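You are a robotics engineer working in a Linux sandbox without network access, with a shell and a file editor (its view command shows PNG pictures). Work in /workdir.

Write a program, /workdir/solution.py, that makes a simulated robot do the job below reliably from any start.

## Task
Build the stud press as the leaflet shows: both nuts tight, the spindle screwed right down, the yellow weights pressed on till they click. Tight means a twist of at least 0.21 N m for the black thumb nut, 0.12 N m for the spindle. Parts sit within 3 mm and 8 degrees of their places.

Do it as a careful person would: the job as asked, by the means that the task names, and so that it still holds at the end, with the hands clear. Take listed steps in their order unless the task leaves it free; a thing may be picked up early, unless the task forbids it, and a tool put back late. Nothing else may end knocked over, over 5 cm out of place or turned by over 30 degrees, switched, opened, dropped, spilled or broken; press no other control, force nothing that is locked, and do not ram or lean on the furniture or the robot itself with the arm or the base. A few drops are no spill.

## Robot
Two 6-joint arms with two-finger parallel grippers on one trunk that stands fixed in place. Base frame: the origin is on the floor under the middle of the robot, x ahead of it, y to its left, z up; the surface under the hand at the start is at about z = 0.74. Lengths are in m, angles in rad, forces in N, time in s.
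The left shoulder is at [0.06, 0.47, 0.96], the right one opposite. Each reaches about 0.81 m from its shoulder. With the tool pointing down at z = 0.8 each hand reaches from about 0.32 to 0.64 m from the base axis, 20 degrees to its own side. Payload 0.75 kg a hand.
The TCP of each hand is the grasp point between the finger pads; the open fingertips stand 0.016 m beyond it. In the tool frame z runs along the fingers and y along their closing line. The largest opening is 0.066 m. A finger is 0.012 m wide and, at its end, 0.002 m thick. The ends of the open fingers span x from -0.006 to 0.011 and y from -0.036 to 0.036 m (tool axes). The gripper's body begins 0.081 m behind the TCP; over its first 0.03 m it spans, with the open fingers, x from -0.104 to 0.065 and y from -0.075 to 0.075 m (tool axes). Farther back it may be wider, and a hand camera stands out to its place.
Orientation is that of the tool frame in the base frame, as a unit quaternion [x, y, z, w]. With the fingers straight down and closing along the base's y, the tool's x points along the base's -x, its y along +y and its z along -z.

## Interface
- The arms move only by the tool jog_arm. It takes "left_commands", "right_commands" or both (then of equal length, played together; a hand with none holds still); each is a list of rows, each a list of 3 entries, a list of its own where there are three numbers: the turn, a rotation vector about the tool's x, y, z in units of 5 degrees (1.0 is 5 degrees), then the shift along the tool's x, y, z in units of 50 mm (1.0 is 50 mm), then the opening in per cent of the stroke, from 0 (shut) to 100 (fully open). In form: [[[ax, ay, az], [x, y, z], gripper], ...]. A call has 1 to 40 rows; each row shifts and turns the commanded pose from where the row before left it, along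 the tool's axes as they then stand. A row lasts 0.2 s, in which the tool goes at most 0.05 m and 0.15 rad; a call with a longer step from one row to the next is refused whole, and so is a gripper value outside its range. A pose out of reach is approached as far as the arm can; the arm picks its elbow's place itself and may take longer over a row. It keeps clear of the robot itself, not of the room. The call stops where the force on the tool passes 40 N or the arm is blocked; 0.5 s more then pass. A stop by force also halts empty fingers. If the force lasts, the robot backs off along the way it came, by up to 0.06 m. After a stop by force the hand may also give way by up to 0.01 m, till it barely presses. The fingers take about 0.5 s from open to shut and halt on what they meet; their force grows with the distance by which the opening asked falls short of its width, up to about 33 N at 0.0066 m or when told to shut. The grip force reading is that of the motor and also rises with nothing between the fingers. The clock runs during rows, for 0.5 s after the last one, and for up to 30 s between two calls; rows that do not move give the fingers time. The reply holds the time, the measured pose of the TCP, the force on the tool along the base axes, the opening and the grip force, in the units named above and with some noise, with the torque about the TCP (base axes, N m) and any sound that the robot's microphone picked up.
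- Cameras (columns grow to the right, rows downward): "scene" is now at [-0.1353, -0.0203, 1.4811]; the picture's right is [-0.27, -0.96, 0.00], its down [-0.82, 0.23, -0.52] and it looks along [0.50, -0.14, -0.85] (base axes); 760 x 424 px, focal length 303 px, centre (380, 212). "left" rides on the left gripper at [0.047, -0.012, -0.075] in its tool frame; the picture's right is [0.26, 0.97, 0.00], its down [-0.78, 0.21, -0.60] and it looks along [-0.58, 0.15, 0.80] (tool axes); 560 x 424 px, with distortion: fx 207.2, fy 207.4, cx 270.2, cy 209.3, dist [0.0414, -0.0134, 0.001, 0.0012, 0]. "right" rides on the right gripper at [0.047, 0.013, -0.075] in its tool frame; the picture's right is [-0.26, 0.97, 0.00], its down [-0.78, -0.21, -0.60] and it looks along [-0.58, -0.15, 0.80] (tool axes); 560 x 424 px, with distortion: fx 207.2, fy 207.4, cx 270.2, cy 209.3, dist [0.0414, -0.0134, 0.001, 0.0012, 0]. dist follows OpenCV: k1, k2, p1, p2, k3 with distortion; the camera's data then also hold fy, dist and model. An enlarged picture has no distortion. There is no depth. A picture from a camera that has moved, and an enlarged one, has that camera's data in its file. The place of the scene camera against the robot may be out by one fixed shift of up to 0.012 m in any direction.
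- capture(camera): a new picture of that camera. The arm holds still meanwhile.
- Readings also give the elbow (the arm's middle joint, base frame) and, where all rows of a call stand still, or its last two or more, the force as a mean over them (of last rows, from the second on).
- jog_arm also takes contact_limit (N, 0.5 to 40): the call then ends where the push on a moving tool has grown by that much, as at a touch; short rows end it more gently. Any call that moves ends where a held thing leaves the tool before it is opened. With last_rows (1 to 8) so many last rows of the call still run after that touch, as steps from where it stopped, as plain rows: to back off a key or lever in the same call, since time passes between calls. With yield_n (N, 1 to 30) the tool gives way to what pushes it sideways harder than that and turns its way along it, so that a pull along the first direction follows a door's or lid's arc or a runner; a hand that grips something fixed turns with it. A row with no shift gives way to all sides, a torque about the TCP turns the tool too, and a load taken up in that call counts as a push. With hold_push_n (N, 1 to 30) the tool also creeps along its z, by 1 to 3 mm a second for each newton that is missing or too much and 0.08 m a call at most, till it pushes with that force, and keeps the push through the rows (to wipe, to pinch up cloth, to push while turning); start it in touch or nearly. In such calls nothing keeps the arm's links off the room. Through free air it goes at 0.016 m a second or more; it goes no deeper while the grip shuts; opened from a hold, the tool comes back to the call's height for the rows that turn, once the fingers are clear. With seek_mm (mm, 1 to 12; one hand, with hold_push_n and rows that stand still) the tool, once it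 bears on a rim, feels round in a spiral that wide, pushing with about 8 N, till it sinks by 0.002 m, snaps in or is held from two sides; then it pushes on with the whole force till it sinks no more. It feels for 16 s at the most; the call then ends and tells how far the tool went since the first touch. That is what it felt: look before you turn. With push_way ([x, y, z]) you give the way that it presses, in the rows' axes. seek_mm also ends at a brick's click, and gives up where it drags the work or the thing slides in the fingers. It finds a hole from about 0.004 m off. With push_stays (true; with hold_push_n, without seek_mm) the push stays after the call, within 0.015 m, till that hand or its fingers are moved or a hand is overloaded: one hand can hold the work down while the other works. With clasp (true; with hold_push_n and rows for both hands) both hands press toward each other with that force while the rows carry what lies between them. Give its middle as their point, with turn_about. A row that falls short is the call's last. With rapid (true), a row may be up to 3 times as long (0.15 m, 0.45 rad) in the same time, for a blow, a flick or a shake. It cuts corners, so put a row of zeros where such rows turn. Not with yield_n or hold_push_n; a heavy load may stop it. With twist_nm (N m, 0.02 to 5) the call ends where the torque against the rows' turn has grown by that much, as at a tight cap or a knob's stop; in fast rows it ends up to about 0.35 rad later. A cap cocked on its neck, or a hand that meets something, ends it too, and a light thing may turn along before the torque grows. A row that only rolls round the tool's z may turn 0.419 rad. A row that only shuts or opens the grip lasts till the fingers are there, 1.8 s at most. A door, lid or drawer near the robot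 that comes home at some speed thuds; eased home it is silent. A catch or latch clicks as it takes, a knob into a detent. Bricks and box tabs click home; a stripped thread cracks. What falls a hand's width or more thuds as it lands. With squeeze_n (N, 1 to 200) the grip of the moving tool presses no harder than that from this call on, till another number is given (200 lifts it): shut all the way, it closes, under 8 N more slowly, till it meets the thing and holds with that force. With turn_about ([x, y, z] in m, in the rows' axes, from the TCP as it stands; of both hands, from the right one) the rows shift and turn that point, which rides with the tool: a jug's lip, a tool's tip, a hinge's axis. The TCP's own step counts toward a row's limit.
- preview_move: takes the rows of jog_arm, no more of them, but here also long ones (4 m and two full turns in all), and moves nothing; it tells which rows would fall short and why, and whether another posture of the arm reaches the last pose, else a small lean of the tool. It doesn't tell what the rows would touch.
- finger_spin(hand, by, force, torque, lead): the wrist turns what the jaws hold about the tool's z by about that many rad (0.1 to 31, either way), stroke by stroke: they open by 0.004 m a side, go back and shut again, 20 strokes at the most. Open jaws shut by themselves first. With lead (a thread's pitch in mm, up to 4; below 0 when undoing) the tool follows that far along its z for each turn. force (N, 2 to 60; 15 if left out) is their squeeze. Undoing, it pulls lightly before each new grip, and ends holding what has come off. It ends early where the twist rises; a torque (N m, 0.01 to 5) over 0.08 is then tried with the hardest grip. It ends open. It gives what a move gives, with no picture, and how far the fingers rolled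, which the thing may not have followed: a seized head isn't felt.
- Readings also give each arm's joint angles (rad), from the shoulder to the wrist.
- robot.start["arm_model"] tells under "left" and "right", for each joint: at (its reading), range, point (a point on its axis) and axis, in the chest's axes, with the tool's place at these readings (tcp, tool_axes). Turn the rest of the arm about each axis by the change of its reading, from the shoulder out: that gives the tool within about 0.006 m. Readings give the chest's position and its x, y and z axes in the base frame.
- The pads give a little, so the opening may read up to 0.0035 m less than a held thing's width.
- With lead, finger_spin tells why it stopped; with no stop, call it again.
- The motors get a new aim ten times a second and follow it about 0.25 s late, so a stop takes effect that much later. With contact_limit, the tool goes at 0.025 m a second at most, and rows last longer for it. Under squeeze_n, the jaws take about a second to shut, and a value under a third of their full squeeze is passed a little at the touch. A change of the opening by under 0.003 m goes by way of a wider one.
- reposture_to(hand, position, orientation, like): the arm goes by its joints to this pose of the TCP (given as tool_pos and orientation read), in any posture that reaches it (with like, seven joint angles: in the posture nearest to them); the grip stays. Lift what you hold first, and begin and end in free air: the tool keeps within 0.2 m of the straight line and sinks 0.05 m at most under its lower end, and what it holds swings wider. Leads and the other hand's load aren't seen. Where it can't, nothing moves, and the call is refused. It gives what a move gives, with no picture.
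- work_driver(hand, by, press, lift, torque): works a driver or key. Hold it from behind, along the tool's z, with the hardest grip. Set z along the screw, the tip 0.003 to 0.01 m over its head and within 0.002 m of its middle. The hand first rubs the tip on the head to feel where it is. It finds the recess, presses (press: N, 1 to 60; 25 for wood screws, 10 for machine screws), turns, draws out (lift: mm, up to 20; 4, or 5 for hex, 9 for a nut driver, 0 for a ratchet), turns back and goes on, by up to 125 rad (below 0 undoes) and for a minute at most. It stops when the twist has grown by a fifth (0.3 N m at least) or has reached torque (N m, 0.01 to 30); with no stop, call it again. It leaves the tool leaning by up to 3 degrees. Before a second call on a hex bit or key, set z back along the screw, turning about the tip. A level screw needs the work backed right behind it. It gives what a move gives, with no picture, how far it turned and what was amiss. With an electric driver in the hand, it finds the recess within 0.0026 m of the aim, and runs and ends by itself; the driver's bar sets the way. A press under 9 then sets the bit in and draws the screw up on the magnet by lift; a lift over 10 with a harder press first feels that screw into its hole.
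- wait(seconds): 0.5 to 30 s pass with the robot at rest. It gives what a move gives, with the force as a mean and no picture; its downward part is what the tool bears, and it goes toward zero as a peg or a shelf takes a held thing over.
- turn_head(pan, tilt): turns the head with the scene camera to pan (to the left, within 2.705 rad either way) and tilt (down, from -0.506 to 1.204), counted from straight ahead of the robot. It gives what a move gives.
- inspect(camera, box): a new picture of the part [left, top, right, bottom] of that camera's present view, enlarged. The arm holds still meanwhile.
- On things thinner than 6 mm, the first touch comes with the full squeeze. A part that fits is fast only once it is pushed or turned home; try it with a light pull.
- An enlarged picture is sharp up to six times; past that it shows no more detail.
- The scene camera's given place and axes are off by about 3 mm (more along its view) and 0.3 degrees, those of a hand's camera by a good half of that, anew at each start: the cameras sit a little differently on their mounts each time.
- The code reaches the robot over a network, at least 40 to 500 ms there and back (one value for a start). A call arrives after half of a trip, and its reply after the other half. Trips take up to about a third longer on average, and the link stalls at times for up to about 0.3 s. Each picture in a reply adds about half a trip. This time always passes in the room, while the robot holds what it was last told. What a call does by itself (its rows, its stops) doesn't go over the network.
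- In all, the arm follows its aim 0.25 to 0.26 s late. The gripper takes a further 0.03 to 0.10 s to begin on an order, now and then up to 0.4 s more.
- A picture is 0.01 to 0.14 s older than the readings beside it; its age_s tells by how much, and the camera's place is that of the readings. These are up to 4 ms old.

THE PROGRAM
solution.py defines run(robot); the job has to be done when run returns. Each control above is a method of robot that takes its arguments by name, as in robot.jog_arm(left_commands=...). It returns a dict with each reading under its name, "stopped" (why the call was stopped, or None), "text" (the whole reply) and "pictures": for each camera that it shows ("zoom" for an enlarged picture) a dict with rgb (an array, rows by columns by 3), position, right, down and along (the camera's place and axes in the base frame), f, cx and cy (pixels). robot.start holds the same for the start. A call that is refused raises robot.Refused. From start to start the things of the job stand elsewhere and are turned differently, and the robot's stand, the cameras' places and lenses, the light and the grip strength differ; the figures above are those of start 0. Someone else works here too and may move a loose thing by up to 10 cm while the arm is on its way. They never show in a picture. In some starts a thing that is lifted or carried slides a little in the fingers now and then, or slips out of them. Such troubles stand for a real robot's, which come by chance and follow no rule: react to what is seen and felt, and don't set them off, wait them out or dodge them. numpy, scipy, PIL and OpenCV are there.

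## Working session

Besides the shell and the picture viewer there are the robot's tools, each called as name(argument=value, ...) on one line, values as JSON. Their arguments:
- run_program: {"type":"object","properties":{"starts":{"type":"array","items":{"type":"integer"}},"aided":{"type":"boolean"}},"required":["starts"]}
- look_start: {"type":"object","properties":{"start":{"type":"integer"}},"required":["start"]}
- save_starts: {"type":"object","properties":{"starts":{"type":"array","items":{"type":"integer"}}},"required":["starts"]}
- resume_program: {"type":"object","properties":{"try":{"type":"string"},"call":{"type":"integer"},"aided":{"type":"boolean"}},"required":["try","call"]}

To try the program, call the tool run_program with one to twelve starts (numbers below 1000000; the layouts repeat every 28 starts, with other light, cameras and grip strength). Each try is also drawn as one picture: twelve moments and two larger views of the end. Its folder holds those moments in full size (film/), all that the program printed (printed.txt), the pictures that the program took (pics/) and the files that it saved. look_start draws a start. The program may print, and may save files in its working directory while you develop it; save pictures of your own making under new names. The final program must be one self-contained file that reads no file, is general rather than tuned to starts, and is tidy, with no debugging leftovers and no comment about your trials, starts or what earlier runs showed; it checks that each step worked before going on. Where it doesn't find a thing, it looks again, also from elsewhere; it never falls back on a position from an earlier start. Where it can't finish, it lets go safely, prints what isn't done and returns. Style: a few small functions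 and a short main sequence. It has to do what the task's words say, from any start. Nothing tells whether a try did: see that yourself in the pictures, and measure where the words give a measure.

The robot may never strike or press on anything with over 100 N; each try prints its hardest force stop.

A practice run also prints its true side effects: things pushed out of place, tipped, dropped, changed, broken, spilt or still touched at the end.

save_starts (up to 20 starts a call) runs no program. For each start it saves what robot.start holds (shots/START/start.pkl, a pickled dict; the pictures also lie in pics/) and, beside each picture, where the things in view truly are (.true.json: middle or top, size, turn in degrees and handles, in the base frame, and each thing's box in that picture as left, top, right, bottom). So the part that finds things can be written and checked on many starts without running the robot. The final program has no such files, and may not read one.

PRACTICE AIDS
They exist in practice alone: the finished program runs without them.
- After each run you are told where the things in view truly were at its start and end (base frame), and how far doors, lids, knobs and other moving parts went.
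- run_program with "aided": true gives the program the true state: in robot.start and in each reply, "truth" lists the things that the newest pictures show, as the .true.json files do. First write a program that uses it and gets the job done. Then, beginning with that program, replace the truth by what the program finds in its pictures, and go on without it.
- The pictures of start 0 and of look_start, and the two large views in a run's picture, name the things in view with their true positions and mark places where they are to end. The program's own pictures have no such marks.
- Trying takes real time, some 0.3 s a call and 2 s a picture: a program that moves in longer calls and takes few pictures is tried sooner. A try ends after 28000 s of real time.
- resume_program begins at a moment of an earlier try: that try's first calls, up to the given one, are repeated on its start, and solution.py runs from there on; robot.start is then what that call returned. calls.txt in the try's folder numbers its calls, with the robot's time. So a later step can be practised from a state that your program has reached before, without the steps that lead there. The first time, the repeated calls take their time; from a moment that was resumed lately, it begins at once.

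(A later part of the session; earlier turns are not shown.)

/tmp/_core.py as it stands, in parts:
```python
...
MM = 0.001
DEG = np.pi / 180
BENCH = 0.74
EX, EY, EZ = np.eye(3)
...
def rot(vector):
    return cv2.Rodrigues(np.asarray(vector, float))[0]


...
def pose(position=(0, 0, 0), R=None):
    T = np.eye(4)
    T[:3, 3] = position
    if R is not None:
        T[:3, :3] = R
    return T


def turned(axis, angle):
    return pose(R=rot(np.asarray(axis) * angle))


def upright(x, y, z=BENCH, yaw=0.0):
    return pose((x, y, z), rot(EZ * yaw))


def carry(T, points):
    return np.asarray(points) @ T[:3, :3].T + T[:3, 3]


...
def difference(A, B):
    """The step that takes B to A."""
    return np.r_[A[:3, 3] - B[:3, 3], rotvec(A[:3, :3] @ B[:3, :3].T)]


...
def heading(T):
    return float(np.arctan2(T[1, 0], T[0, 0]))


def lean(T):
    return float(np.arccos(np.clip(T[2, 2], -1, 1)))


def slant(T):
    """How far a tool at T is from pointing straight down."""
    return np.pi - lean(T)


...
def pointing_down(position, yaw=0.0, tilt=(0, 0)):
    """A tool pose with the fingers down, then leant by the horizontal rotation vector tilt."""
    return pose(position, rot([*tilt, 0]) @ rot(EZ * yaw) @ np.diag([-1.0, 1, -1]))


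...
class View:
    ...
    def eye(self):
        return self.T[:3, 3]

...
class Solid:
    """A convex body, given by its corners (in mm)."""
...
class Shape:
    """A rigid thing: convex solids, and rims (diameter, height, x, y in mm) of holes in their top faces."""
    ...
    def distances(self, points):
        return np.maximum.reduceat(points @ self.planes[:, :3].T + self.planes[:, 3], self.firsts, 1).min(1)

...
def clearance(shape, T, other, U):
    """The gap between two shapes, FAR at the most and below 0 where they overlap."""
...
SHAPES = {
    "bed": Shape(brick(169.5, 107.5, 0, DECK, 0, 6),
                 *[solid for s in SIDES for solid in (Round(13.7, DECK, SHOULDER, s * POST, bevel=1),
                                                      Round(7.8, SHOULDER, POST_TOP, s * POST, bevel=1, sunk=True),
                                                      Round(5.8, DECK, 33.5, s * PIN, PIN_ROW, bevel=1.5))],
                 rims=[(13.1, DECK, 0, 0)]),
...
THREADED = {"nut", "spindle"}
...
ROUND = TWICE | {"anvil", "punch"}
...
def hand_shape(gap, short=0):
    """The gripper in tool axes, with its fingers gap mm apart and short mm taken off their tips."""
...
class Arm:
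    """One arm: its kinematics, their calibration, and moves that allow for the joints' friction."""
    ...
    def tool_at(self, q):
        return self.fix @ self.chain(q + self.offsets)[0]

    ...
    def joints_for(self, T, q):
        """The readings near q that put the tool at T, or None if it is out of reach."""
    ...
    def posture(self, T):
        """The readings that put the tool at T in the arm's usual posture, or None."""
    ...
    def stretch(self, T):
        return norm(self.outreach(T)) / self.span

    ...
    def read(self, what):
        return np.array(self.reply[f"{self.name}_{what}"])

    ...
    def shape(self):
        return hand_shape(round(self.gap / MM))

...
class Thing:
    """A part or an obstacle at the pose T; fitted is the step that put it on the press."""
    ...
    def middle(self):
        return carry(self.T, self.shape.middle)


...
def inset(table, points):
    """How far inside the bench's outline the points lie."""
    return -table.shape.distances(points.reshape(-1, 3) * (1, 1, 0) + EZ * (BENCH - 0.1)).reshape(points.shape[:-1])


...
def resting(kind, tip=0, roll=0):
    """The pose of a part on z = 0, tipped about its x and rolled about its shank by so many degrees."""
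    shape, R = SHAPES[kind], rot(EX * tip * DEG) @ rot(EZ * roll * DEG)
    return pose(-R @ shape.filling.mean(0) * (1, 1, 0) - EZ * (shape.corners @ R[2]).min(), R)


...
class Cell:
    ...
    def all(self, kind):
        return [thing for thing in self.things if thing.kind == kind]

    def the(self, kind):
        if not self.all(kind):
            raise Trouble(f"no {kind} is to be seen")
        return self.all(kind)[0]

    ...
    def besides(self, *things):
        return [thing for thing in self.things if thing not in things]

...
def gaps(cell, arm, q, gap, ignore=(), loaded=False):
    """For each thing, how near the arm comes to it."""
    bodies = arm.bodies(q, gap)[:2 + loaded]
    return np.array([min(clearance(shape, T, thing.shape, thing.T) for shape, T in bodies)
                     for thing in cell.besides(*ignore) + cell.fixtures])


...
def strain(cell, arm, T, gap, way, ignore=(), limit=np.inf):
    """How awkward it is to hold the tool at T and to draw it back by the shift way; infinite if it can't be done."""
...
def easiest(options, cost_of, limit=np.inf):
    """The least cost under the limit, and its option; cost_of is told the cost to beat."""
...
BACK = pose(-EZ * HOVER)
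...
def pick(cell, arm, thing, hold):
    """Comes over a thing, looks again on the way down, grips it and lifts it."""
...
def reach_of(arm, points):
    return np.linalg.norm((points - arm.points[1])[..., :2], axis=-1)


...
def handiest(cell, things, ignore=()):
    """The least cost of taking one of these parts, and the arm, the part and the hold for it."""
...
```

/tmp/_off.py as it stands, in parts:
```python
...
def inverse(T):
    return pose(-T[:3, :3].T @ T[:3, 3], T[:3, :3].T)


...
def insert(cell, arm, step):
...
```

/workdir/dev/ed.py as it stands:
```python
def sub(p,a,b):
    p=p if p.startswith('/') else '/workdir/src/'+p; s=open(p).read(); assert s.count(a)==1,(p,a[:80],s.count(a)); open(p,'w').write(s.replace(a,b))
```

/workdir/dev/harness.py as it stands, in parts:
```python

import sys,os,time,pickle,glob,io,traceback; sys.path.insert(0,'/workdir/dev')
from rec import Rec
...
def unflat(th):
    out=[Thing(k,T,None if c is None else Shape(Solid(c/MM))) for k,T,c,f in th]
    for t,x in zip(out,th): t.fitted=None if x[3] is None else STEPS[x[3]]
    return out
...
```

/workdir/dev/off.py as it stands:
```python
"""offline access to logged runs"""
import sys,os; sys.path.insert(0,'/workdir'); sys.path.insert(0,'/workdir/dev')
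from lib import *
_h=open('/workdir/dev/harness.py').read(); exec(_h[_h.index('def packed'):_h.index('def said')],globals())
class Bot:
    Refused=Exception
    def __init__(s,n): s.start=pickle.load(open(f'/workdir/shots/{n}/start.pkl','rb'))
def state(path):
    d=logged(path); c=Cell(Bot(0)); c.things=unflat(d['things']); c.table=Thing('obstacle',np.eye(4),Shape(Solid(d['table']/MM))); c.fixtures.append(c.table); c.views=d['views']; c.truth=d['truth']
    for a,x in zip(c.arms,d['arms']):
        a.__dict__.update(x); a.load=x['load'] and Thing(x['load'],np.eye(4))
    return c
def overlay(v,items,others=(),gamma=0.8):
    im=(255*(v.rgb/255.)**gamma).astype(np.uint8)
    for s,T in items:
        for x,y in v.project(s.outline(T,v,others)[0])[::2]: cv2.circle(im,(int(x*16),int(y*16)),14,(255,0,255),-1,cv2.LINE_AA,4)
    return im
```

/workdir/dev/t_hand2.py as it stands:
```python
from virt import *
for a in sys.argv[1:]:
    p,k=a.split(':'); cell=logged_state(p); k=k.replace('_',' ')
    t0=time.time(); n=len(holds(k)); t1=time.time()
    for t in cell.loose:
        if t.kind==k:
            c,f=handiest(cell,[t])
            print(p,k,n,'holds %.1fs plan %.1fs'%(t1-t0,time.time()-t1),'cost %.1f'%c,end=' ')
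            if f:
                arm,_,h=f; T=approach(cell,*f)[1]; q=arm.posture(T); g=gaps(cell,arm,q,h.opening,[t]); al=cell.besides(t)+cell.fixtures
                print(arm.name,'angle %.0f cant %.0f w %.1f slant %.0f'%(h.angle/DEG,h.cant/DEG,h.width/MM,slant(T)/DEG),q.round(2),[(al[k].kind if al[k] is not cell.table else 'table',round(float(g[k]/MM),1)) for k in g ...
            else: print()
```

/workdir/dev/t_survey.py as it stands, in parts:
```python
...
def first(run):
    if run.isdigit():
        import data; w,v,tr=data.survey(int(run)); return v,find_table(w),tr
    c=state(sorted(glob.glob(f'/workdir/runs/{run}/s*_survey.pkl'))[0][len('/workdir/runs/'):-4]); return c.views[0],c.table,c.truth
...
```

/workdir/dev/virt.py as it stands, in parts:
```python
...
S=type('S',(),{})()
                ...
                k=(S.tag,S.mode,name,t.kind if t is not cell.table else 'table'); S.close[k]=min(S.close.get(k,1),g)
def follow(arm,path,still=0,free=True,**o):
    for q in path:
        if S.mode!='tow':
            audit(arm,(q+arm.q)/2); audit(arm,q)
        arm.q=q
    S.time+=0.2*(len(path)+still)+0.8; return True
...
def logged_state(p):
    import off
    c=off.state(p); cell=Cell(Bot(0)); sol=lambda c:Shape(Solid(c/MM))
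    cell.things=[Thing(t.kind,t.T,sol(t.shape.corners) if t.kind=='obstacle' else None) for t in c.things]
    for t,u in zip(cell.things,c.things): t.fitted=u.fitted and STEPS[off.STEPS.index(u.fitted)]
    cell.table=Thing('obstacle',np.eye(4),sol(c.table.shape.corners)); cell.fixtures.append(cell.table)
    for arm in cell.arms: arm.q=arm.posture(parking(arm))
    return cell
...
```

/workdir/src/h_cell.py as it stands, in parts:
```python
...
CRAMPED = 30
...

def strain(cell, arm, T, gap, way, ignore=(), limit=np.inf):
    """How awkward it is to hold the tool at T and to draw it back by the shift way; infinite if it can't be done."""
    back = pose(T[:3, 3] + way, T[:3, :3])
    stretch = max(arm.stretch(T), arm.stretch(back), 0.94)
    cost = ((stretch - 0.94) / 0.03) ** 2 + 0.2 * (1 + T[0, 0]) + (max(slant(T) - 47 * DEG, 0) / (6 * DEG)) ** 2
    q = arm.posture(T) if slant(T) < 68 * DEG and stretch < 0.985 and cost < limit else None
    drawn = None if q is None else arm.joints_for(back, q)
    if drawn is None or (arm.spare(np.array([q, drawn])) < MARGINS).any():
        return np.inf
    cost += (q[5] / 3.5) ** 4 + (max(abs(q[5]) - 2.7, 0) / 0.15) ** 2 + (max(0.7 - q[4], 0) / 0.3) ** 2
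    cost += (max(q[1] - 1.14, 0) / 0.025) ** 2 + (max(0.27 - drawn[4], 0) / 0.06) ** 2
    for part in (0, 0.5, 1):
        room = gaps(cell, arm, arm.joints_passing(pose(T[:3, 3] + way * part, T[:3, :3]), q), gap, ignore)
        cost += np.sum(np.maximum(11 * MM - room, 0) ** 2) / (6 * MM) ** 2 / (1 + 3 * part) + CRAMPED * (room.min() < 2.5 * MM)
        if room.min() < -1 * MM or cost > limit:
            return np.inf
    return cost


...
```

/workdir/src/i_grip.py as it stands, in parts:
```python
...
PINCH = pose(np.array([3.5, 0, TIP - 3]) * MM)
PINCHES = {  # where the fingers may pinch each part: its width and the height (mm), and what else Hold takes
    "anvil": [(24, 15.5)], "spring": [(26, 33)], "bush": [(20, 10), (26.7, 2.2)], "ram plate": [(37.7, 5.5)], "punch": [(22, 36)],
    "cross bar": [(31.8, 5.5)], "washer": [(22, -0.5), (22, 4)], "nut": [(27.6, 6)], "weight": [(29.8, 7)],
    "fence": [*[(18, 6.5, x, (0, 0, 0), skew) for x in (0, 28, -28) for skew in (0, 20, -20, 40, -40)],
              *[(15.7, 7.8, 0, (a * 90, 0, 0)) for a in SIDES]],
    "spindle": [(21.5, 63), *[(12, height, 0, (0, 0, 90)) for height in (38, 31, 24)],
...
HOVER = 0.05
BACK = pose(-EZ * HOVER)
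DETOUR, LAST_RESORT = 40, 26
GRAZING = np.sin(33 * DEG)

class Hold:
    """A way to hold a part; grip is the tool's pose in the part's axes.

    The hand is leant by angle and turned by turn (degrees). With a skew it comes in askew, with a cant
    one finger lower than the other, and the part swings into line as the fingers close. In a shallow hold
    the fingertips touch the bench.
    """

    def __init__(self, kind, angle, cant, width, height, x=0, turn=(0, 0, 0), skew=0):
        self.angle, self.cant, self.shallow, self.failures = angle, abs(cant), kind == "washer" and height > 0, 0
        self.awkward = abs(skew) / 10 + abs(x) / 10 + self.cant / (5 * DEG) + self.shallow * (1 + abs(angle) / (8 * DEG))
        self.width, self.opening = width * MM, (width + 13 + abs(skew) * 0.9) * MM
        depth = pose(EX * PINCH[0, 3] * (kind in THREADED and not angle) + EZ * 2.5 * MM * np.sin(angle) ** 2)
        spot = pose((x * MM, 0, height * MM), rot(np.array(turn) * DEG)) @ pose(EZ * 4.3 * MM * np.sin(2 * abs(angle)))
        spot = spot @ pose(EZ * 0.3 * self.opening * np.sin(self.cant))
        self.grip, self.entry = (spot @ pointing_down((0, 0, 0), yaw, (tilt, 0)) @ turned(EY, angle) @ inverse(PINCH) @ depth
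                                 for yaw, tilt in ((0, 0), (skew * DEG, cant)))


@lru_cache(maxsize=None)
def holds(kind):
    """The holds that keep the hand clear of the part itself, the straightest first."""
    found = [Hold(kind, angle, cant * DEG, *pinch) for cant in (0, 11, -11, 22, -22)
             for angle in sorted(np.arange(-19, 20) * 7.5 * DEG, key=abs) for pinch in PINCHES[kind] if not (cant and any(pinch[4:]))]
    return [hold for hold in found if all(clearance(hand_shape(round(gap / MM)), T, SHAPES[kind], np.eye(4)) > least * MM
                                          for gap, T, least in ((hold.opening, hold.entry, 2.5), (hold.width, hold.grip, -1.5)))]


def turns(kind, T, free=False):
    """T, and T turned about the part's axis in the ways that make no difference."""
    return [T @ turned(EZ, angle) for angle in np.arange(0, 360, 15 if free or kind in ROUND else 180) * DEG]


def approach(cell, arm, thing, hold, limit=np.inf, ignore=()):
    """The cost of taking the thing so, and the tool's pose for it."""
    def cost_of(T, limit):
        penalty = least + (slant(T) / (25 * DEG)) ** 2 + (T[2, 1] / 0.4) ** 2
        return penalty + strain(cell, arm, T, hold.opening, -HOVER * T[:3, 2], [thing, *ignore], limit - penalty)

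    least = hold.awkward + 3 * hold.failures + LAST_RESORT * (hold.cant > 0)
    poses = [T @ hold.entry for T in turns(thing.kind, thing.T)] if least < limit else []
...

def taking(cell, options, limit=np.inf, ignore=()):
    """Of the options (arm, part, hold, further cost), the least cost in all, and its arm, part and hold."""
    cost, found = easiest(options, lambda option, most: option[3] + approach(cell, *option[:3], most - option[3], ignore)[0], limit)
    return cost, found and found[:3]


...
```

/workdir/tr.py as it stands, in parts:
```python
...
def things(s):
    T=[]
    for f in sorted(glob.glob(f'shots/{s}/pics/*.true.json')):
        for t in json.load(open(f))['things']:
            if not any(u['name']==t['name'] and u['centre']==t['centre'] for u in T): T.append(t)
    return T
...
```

View /workdir/pics/m.png

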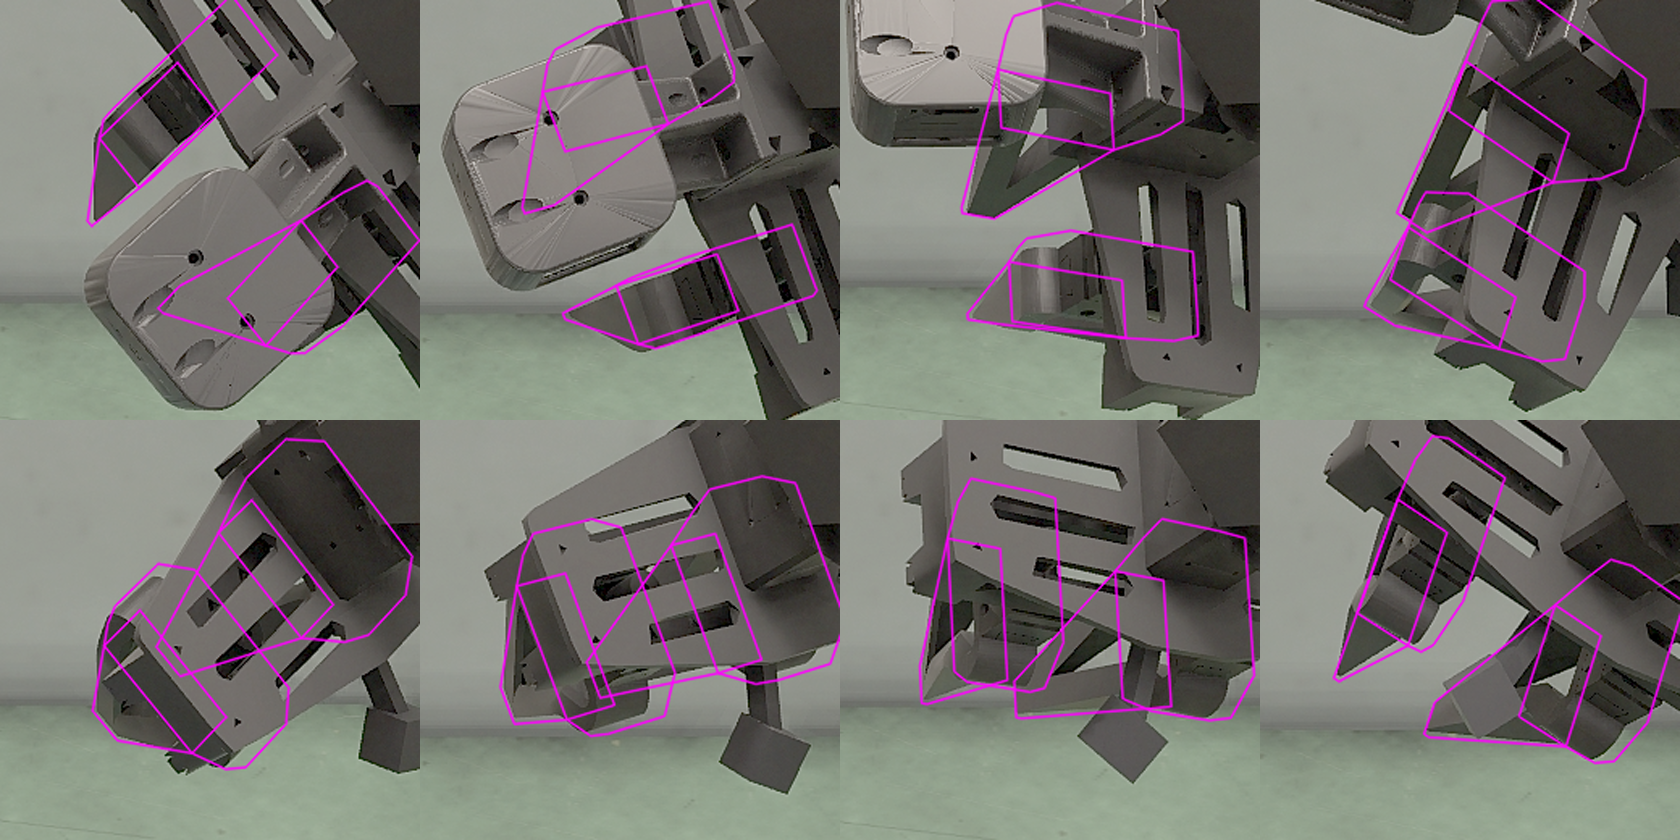

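```bash
cd /workdir && cat > /tmp/e3.py <<'E'
import sys; sys.path.insert(0,'/workdir/dev')
from ed import sub
s=open('/workdir/src/i_grip.py').read()
a=s.index('class Hold:'); b=s.index('def taking(')
new='''class Hold:
    """A way to hold a part; grip is the tool's pose in the part's axes.

    The hand is leant by angle and turned by turn (degrees). With a skew it comes in askew, with a cant one finger
    lower than the other, and the part swings into line as the fingers close. A snug hold, for tight places, opens
    the fingers but little. In a shallow hold the fingertips touch the bench.
    """

    def __init__(self, kind, angle, snug, cant, width, height, x=0, turn=(0, 0, 0), skew=0):
        self.angle, self.snug, self.cant, self.shallow, self.failures = angle, snug, abs(cant), kind == "washer" and height > 0, 0
        self.awkward = (abs(skew) + abs(x) + abs(cant) / DEG) / 10 + 2 * snug + self.shallow * (1 + abs(angle) / (8 * DEG))
        self.width, self.opening = width * MM, (width + (8 if snug else 13) + abs(skew) * 0.9) * MM
        depth = pose(EX * PINCH[0, 3] * (kind in THREADED and not angle) + EZ * 2.5 * MM * np.sin(angle) ** 2)
        rise = 4.3 * MM * np.sin(2 * abs(angle)) + 0.3 * self.opening * np.sin(self.cant)
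        spot = pose((x * MM, 0, height * MM), rot(np.array(turn) * DEG)) @ pose(EZ * rise)
        self.grip, self.entry = (spot @ pointing_down((0, 0, 0), yaw, (tilt, 0)) @ turned(EY, angle) @ inverse(PINCH) @ depth
                                 for yaw, tilt in ((0, 0), (skew * DEG, cant)))

    def fits(self, shape):
        """Whether the hand keeps clear of the part itself."""
        return all(clearance(hand_shape(round(gap / MM)), T, shape, np.eye(4)) > least * MM
                   for gap, T, least in ((self.opening, self.entry, 0.5 if self.snug else 2.5), (self.width, self.grip, -1.5)))


@lru_cache(maxsize=None)
def holds(kind):
    """The holds for a part, the straightest first."""
    found = [Hold(kind, angle, snug, cant * DEG, *pinch) for snug, cant in [(False, 0), *[(True, cant) for cant in (0, 12, -12, 24, -24)]]
             for angle in sorted(np.arange(-19, 20) * 7.5 * DEG, key=abs) for pinch in PINCHES[kind] if not (snug and any(pinch[4:]))]
    return [hold for hold in found if hold.fits(SHAPES[kind])]


def turns(kind, T, free=False, step=15):
    """T, and T turned about the part's axis in the ways that make no difference."""
    return [T @ turned(EZ, angle) for angle in np.arange(0, 360, step if free or kind in ROUND else 180) * DEG]


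def approach(cell, arm, thing, hold, limit=np.inf, ignore=()):
    """The cost of taking the thing so, and the tool's pose for it."""
    def cost_of(T, limit):
        penalty = least + (slant(T) / (25 * DEG)) ** 2 + (T[2, 1] / 0.4) ** 2
        return penalty + strain(cell, arm, T, hold.opening, -HOVER * T[:3, 2], [thing, *ignore], limit - penalty)

    least = hold.awkward + 3 * hold.failures + LAST_RESORT * hold.snug
    poses = [T @ hold.entry for T in turns(thing.kind, thing.T, step=3 if hold.snug else 15)] if least < limit else []
    return easiest([T for T in poses if abs(T[2, 1]) < 0.5 and T[2, 2] < -0.5], cost_of, limit)


'''
open('/workdir/src/i_grip.py','w').write(s[:a]+new+s[b:])
sub('i_grip.py',"DETOUR, LAST_RESORT = 40, 26","DETOUR, LAST_RESORT = 40, 24")
E
python3 /tmp/e3.py; ./py dev/t_hand2.py 034_start20/s0433_survey:bush 034_start25/s0458_survey:bush 034_start21/s1596_survey:spindle 034_start22/s0124_survey:cross_bar 2>&1 | tail
```

```text
034_start20/s0433_survey bush 328 holds 0.3s plan 0.3s cost 8.1 right angle -45 cant 0 w 20.0 slant 45 [ 0.54  1.19  0.76 -0.03  0.41  0.04] [('table', 9.2), ('block', 25.0), ('rest', 25.0)]
034_start25/s0458_survey bush 328 holds 0.0s plan 7.7s cost inf 
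034_start21/s1596_survey spindle 964 holds 2.0s plan 1.1s cost 30.8 left angle -7 cant 12 w 7.5 slant 13 [ 0.28  1.07  0.81 -0.01  1.05 -1.34] [('table', 12.7), ('block', 14.1), ('obstacle', 18.4)]
034_start22/s0124_survey cross bar 204 holds 0.1s plan 0.7s cost 29.5 right angle -7 cant 12 w 31.8 slant 14 [ 0.97  0.6   1.79  0.33  0.83 -0.97] [('table', 3.7), ('obstacle', 11.0), ('bed', 19.4)]
```

```bash
cd /workdir && cat > dev/t_25.py <<'E'
from virt import *
cell=logged_state('034_start25/s0458_survey'); t=[t for t in cell.loose if t.kind=='bush'][0]; arm=cell.arms[0]
al=cell.besides(t)+cell.fixtures
for cant in (0,12,-12,24,-24):
  out=[]
  for ang in [s*a for a in np.arange(37.5,62,3.75) for s in (1,-1)]:
    h=Hold('bush',ang*DEG,True,cant*DEG,20,10)
    own=clearance(hand_shape(round(h.opening/MM)),h.entry,SHAPES['bush'],np.eye(4)); own2=clearance(hand_shape(20),h.grip,SHAPES['bush'],np.eye(4))
    for yaw in np.arange(0,360,3):
        T=t.T@turned(EZ,yaw*DEG)@h.entry
        if arm.stretch(T)>0.99: continue
        q=arm.posture(T)
        if q is None or arm.joints_for(T@BACK,q) is None or q[1]>1.205: continue
        g=gaps(cell,arm,q,h.opening,[t]); gb=gaps(cell,arm,arm.joints_for(T@pose(-EZ*0.025),q),h.opening,[t]); out.append((g.min(),ang,'own %.1f %.1f'%(own/MM,own2/MM),'az %.0f'%(np.arctan2(T[1,2],T[0,2])/DEG),'slant %.0f'%(slant(T)/DEG),q.round(2),'%.3f'%arm.stretch(T),[(al[k].kind if al[k] is not cell.table else 'table',round(float(g[k]/MM),1)) for k in g.argsort()[:2]],'%.1f'%(gb.min()/MM),strain(cell,arm,T,h.opening,-HOVER*T[:3,2],[t])))
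  for o in sorted(out,key=lambda o:-o[0])[:3]: print(cant,*o[1:])
E
./py dev/t_25.py
```

```text
0 -56.25 own 1.6 0.1 az -12 slant 56 [ 0.71  1.2   0.84 -1.19  0.45  1.45] 0.948 [('obstacle', -1.8), ('table', 6.9)] 5.6 inf
0 -60.0 own 1.6 0.1 az -12 slant 60 [ 0.72  1.2   0.89 -1.44  0.44  1.69] 0.941 [('obstacle', -2.8), ('table', 0.1)] 5.1 inf
0 -52.5 own 1.9 0.0 az -15 slant 52 [ 0.69  1.19  0.83 -0.95  0.42  1.18] 0.951 [('obstacle', -3.6), ('table', 8.4)] 4.9 inf
12 -56.25 own 0.6 0.1 az -13 slant 57 [ 0.71  1.19  0.87 -1.25  0.42  1.25] 0.944 [('obstacle', -3.1), ('table', 3.8)] 5.1 inf
12 45.0 own 1.3 0.0 az -18 slant 46 [ 0.67  1.19  0.77 -0.6   0.48 -2.05] 0.959 [('obstacle', -4.4), ('table', 3.5)] 3.6 inf
12 -52.5 own 0.8 0.0 az -15 slant 53 [ 0.7   1.19  0.84 -1.01  0.41  0.98] 0.948 [('obstacle', -4.5), ('table', 7.0)] 4.1 inf
-12 -56.25 own 0.6 0.1 az -11 slant 57 [ 0.72  1.2   0.85 -1.23  0.46  1.75] 0.948 [('obstacle', -0.4), ('table', 3.8)] 7.3 45.35577826989248
-12 -52.5 own 0.8 0.0 az -12 slant 53 [ 0.71  1.2   0.81 -1.01  0.47  1.54] 0.953 [('obstacle', -1.2), ('table', 7.0)] 6.3 inf
-12 -56.25 own 0.6 0.1 az -14 slant 57 [ 0.7   1.18  0.89 -1.27  0.4   1.76] 0.940 [('obstacle', -2.5), ('table', 3.8)] 5.4 inf
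24 -48.75 own -0.1 0.0 az -13 slant 53 [ 0.7   1.19  0.81 -0.98  0.45  0.69] 0.953 [('obstacle', -1.9), ('table', 6.2)] 6.4 inf
24 -56.25 own -0.6 0.1 az -12 slant 59 [ 0.72  1.2   0.88 -1.39  0.45  1.16] 0.942 [('obstacle', -1.9), ('table', 1.1)] 6.3 inf
24 -52.5 own -0.3 0.0 az -13 slant 56 [ 0.71  1.19  0.85 -1.18  0.44  0.93] 0.946 [('obstacle', -2.0), ('table', 5.8)] 6.2 inf
-24 -52.5 own -0.3 0.0 az -11 slant 56 [ 0.71  1.19  0.85 -1.19  0.46  1.97] 0.947 [('obstacle', -2.7), ('table', 5.8)] 5.3 inf
-24 -48.75 own -0.1 0.0 az -14 slant 53 [ 0.7   1.18  0.83 -0.99  0.44  1.76] 0.949 [('obstacle', -4.0), ('table', 6.2)] 4.1 inf
-24 -45.0 own 0.1 0.1 az -13 slant 50 [ 0.69  1.2   0.77 -0.8   0.5   1.61] 0.959 [('obstacle', -4.0), ('table', 6.5)] 4.6 inf
```

```bash
cd /workdir && cat > /tmp/e4.py <<'E'
import sys; sys.path.insert(0,'/workdir/dev')
from ed import sub
sub('h_cell.py',"def strain(cell, arm, T, gap, way, ignore=(), limit=np.inf):","def strain(cell, arm, T, gap, way, ignore=(), limit=np.inf, overlap=1 * MM):")
sub('h_cell.py',"""+ CRAMPED * (room.min() < 2.5 * MM)
        if room.min() < -1 * MM or cost > limit:""","""+ CRAMPED * (room.min() < 2.5 * MM)
        cost += max(-room.min() - 1 * MM, 0) / (0.1 * MM)
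        if room.min() < -overlap or cost > limit:""")
sub('i_grip.py',"[thing, *ignore], limit - penalty)","[thing, *ignore], limit - penalty, (1 + 4 * hold.snug) * MM)")
sub('i_grip.py',"step=3 if hold.snug else 15","step=5 if hold.snug else 15")
E
python3 /tmp/e4.py; ./py dev/t_hand2.py 034_start25/s0458_survey:bush 2>&1 | tail
(N=6 ./py dev/virt.py 034_start25/s0458_survey;  N=6 ./py dev/virt.py 034_start20/s0433_survey; ./py dev/virt.py 034_start21/s1596_survey ) > /tmp/va.txt 2>&1 &
./py dev/virt.py 034_start22/s0124_survey > /tmp/vb.txt 2>&1; wait; cat /tmp/va.txt /tmp/vb.txt | cut -c1-900
```

```text
034_start25/s0458_survey bush 328 holds 0.4s plan 4.2s cost 89.3 left angle -52 cant 12 w 20.0 slant 53 [ 0.7   1.19  0.84 -1.02  0.42  1.52] [('obstacle', -2.5), ('table', 7.0), ('block', 25.0)]
start 034_start25_s0458_survey bed(31,-2,78): busL-52~3>(42,20) busL-7 | sim 76s cpu 63s ['bush 63s']
    close: bush/fly/hand/obstacle -0.5, bush/pick/hand/obstacle -14.2
start 034_start20_s0433_survey bed(35,0,127): busR-45 | sim 44s cpu 18s []
start 034_start21_s1596_survey bed(35,0,-91): spiL-7~6>(41,27,lying) spiL-52 weiR-7 weiR-22 | sim 215s cpu 39s ['spindle 33s']
start 034_start22_s0124_survey bed(39,-9,78): croR-7~3>(48,-26) TOWL42s0>(32,-1,121;0) anvL22 fenL0 sprR-30 sprR-30 busR7 busR7 ramL0 punL-22 croR7 wasR7 wasR7 nutR0 nutR-7 spiL-90>(40,32,lying) spiL-52 weiR-15 weiR0 | sim 1019s cpu 167s ['washer 20s', 'washer 22s', 'spindle 20s']
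    close: cross bar/pick/hand/table 1.0, anvil/put/hand/bed 1.9
```

```bash
cd /workdir && cat > dev/t_25c.py <<'E'
from virt import *
import virt
S.cell=cell=logged_state('034_start25/s0458_survey'); t=[t for t in cell.loose if t.kind=='bush'][0]; arm=cell.arms[0]
S.close={}; S.time=0; S.line=''; S.mode=S.tag=S.target=None
leaf=[o for o in cell.all('obstacle') if o.shape.radius>0.1 and o.middle[1]>0][0]
f=Arm.follow
def fo(a,path,**o):
    print('follow',sys._getframe(1).f_code.co_name,len(path))
    for q in path[-7:]:
        T=a.tool_at(q); print('   ',q.round(2),(T[:3,3]/MM).round(),T[:3,2].round(2),T[:3,1].round(2),round(clearance(hand_shape(round(a.gap/MM),3),T,leaf.shape,leaf.T)/MM,1),round(a.gap/MM))
    return f(a,path,**o)
Arm.follow=fo
pick(cell,*handiest(cell,[t])[1])
E
./py dev/t_25c.py
```

```text
follow fly 31
    [ 0.77  0.77  1.11 -1.03  0.64  1.55] [612.  76. 936.] [ 0.84 -0.1  -0.53] [-0.    0.98 -0.19] 25.0 66
    [ 0.77  0.8   1.14 -1.1   0.6   1.62] [613.  76. 913.] [ 0.84 -0.11 -0.53] [ 0.    0.98 -0.19] 25.0 66
    [ 0.76  0.83  1.16 -1.16  0.57  1.69] [613.  76. 889.] [ 0.84 -0.12 -0.54] [ 0.02  0.98 -0.19] 25.0 66
    [ 0.76  0.86  1.18 -1.22  0.53  1.75] [613.  76. 866.] [ 0.83 -0.13 -0.54] [ 0.03  0.98 -0.19] 25.0 66
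    [ 0.75  0.9   1.18 -1.26  0.49  1.8 ] [613.  75. 842.] [ 0.82 -0.15 -0.56] [ 0.05  0.98 -0.2 ] 19.4 66
    [ 0.74  0.94  1.18 -1.28  0.44  1.82] [613.  75. 819.] [ 0.8  -0.17 -0.57] [ 0.07  0.98 -0.2 ] 6.5 66
    [ 0.73  0.98  1.17 -1.28  0.4   1.82] [614.  75. 795.] [ 0.78 -0.2  -0.6 ] [ 0.09  0.97 -0.21] -0.5 66
follow move 4
    [ 0.72  1.03  1.09 -1.22  0.41  1.76] [623.  73. 788.] [ 0.78 -0.19 -0.59] [ 0.08  0.97 -0.21] -4.3 66
    [ 0.71  1.08  1.02 -1.16  0.41  1.69] [633.  70. 781.] [ 0.78 -0.19 -0.59] [ 0.08  0.98 -0.21] -7.7 66
    [ 0.71  1.13  0.93 -1.1   0.42  1.61] [643.  68. 773.] [ 0.78 -0.19 -0.6 ] [ 0.08  0.97 -0.21] -10.9 66
    [ 0.7   1.19  0.84 -1.02  0.42  1.52] [653.  65. 766.] [ 0.78 -0.2  -0.6 ] [ 0.09  0.97 -0.21] -14.2 66Traceback (most recent call last):
  File "/workdir/dev/t_25c.py", line 13, in <module>
    pick(cell,*handiest(cell,[t])[1])
    ~~~~^^^^^^^^^^^^^^^^^^^^^^^^^^^^^
  File "/tmp/_core.py", line 1572, in pick
    arm.grip(0)
    ~~~~~~~~^^^
  File "/tmp/_core.py", line 851, in grip
    return self.stand(**options)
           ~~~~~~~~~~^^^^^^^^^^^
  File "/tmp/_core.py", line 768, in stand
    return self.play([(np.zeros(3), np.zeros(3))] * count, **options)
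           ~~~~~~~~~^^^^^^^^^^^^^^^^^^^^^^^^^^^^^^^^^^^^^^^^^^^^^^^^^
  File "/workdir/dev/virt.py", line 29, in play
    arm.gap=max(arm.opening,S.width if arm.opening==0 else 0); arm.snapped=True; return True
                            ^^^^^^^
AttributeError: 'S' object has no attribute 'width'
```

```bash
cd /workdir && python3 - <<'E'
s=open('dev/virt.py').read()
s=s.replace("def follow(arm,path,still=0,free=True,**o):\n","def follow(arm,path,still=0,free=True,**o):\n    if arm.opening: arm.gap=arm.opening\n")
open('dev/virt.py','w').write(s)
E
cat > dev/t_dist.py <<'E'
from off import *
import glob,collections
seen={}
for d in sorted(glob.glob('runs/03[1-4]_start*')):
    n=int(d.split('start')[1]); s=sorted(glob.glob(d+'/s*_survey.pkl'))
    if s: seen[n]=s[0]
pickle.dump(seen,open('/tmp/seen.pkl','wb'))
D=collections.defaultdict(list)
def gap2(a,b):
    P=carry(a.T,a.shape.skin); P=P[P[:,2]<BENCH+0.03]
    return b.shape.distances(carry(inverse(b.T),P*(1,1,0)+EZ*(BENCH+2*MM))).min() if len(P) else 1
for n in sorted(seen):
    d=pickle.load(open(seen[n],'rb')); th=unflat(d['things']); tab=Thing('obstacle',np.eye(4),Shape(Solid(d['table']/MM)))
    leaf=[o for o in th if o.kind=='obstacle' and o.shape.radius>0.15]
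    for t in th:
        if t.kind=='obstacle': continue
        D[t.kind].append((*t.middle[:2],min(np.hypot(t.middle[0]-0.06,t.middle[1]-s*0.47) for s in (1,-1)),min([gap2(t,o) for o in leaf]+[1]),inset(tab,carry(t.T,t.shape.corners)).min(),min(gap2(t,o) for o in th if o.kind in('block','rest') and o is not t),carry(t.T,t.shape.corners)[:,0].min()))
print('kind  x range | y range | reach max | leaflet gap min3 | edge min3 | block gap min3 | xmin')
for k,v in D.items():
    v=np.array(v)/MM; f=lambda a:np.round(a).astype(int).tolist()
    print(k,f([v[:,0].min(),v[:,0].max()]),f([v[:,1].min(),v[:,1].max()]),f(np.sort(v[:,2])[-3:]),f(np.sort(v[:,3])[:3]),f(np.sort(v[:,4])[:3]),f(np.sort(v[:,5])[:3]),f(np.sort(v[:,6])[:2]))
E
./py dev/t_dist.py
```

```text
kind  x range | y range | reach max | leaflet gap min3 | edge min3 | block gap min3 | xmin
bed [337, 614] [-135, 151] [646, 650, 686] [21, 23, 24] [66, 87, 96] [0, 18, 26] [262, 308]
block [446, 607] [125, 379] [589, 621, 625] [17, 19, 20] [92, 99, 100] [314, 331, 339] [388, 388]
cross bar [251, 477] [-131, 467] [505, 506, 524] [40, 94, 105] [5, 8, 17] [14, 25, 33] [224, 225]
ram plate [238, 372] [62, 436] [439, 502, 503] [75, 138, 141] [-44, 6, 8] [20, 70, 76] [173, 221]
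rest [271, 504] [-448, -193] [410, 448, 472] [9, 96, 96] [10, 13, 17] [268, 281, 341] [218, 222]
spring [279, 702] [-475, 82] [688, 693, 702] [23, 29, 41] [37, 40, 49] [22, 31, 36] [266, 278]
weight [318, 698] [-521, -49] [600, 628, 673] [22, 29, 30] [78, 94, 100] [21, 31, 32] [303, 374]
fence [260, 677] [-312, 183] [673, 674, 712] [56, 65, 103] [28, 30, 33] [49, 70, 71] [245, 248]
anvil [423, 603] [-182, 301] [624, 665, 669] [126, 1000, 1000] [100, 100, 100] [85, 1000, 1000] [411, 436]
nut [239, 536] [-296, -3] [537, 538, 544] [3, 78, 110] [18, 25, 27] [18, 22, 33] [225, 233]
bush [239, 684] [-444, 73] [699, 725, 726] [36, 47, 47] [13, 17, 26] [24, 28, 31] [225, 234]
washer [243, 529] [-456, -193] [447, 474, 497] [21, 77, 105] [27, 28, 33] [-2, -2, -2] [233, 239]
spindle [426, 635] [239, 544] [544, 549, 605] [-2, 1, 2] [2, 3, 6] [-2, -2, -2] [370, 374]
punch [270, 626] [-62, 489] [648, 673, 715] [21, 23, 24] [34, 37, 38] [2, 4, 4] [259, 283]
```

```bash
cd /workdir && cat > dev/t_rand.py <<'E'
from virt import *
import glob
seen=pickle.load(open('/tmp/seen.pkl','rb')); rng=np.random.default_rng(int(os.environ.get('SEED',0)))
R={'cross bar':(.24,.5,-.15,.48,.53),'ram plate':(.23,.4,.05,.45,.52),'spring':(.24,.71,-.48,.1,.73),'weight':(.24,.71,-.52,0,.7),'fence':(.24,.7,-.32,.2,.73),
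   'nut':(.235,.56,-.32,.0,.56),'bush':(.235,.71,-.46,.1,.73),'spindle':(.42,.65,.22,.56,.62),'punch':(.24,.66,-.08,.5,.72)}
def gap2(a,b):
    P=carry(a.T,a.shape.skin); P=P[P[:,2]<BENCH+0.03]
    return b.shape.distances(carry(inverse(b.T),P*(1,1,0)+EZ*(BENCH+2*MM))).min()
cells={n:logged_state(p[5:-4]) for n,p in seen.items()}
for c in cells.values():
    c.things=[t for t in c.things if t.kind in('block','rest','bed') or t.kind=='obstacle' and (t.shape.radius>0.15 or t.middle[1]<-0.3)]
for a in sys.argv[1:]:
    kind,count=a.split(':'); kind=kind.replace('_',' '); x0,x1,y0,y1,rmax=R[kind]; res=[]; t0=time.time(); tried=0
    while len(res)<int(count):
        n=int(rng.choice(list(cells))); c=cells[n]
        t=Thing(kind,upright(rng.uniform(x0,x1),rng.uniform(y0,y1),BENCH,rng.uniform(0,6.283))@resting(kind,90*(kind=='spindle' or kind=='punch' and rng.random()<0.3)))
        P=carry(t.T,t.shape.corners); g=min(gap2(t,o) for o in c.things); r=min(reach_of(a,t.middle) for a in c.arms)
        lying=lean(t.T)>1
        if r>rmax or P[:,0].min()<0.222 or inset(c.table,P).min()<0.004 or g<(0 if lying else 0.02) or lying and gap2(t,c.the('block'))>0.12: continue
        tried+=1
        if g>0.06 and r<0.68 and P[:,0].min()>0.27: continue
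        c.things.append(t); cost,f=handiest(c,[t]); c.things.remove(t)
        near=min(c.things,key=lambda o:gap2(t,o))
        res.append((cost,f and f[2].snug,n,(t.middle[:2]/MM).round().astype(int).tolist(),round(heading(t.T)/DEG),'lying'*int(lying),round(r,3),near.kind,round(g/MM)))
    print(kind,'of',tried,'plain',sum(c<30 for c,*_ in res),'cramped',sum(30<=c<np.inf and not s for c,s,*_ in res),'snug',sum(bool(s) and c<70 for c,s,*_ in res),'graze',sum(bool(s) and c>=70 for c,s,*_ in res),'none',sum(c==np.inf for c,*_ in res),'%.0fs'%(time.time()-t0))
    for o in res:
        if o[0]==np.inf: print('     ',*o[2:])
    sys.stdout.flush()
E
(timeout 560 ./py dev/t_rand.py spindle:50 cross_bar:40 ram_plate:40 nut:30 weight:40 > /tmp/ra.txt 2>&1 &  timeout 560 ./py dev/t_rand.py bush:60 spring:40 punch:50 fence:40 > /tmp/rb.txt 2>&1; wait); cat /tmp/ra.txt /tmp/rb.txt | cut -c1-150
```

```text
spindle of 57 plain 50 cramped 0 snug 0 graze 0 none 0 13s
cross bar of 44 plain 40 cramped 0 snug 1 graze 0 none 0 3s
ram plate of 62 plain 40 cramped 0 snug 1 graze 0 none 0 3s
nut of 65 plain 30 cramped 0 snug 0 graze 0 none 0 17s
weight of 67 plain 39 cramped 0 snug 1 graze 0 none 0 17s
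bush of 96 plain 59 cramped 0 snug 1 graze 0 none 0 23s
spring of 78 plain 40 cramped 0 snug 0 graze 0 none 0 4s
punch of 108 plain 48 cramped 0 snug 1 graze 1 none 0 15s
fence of 64 plain 40 cramped 0 snug 0 graze 0 none 0 6s
```

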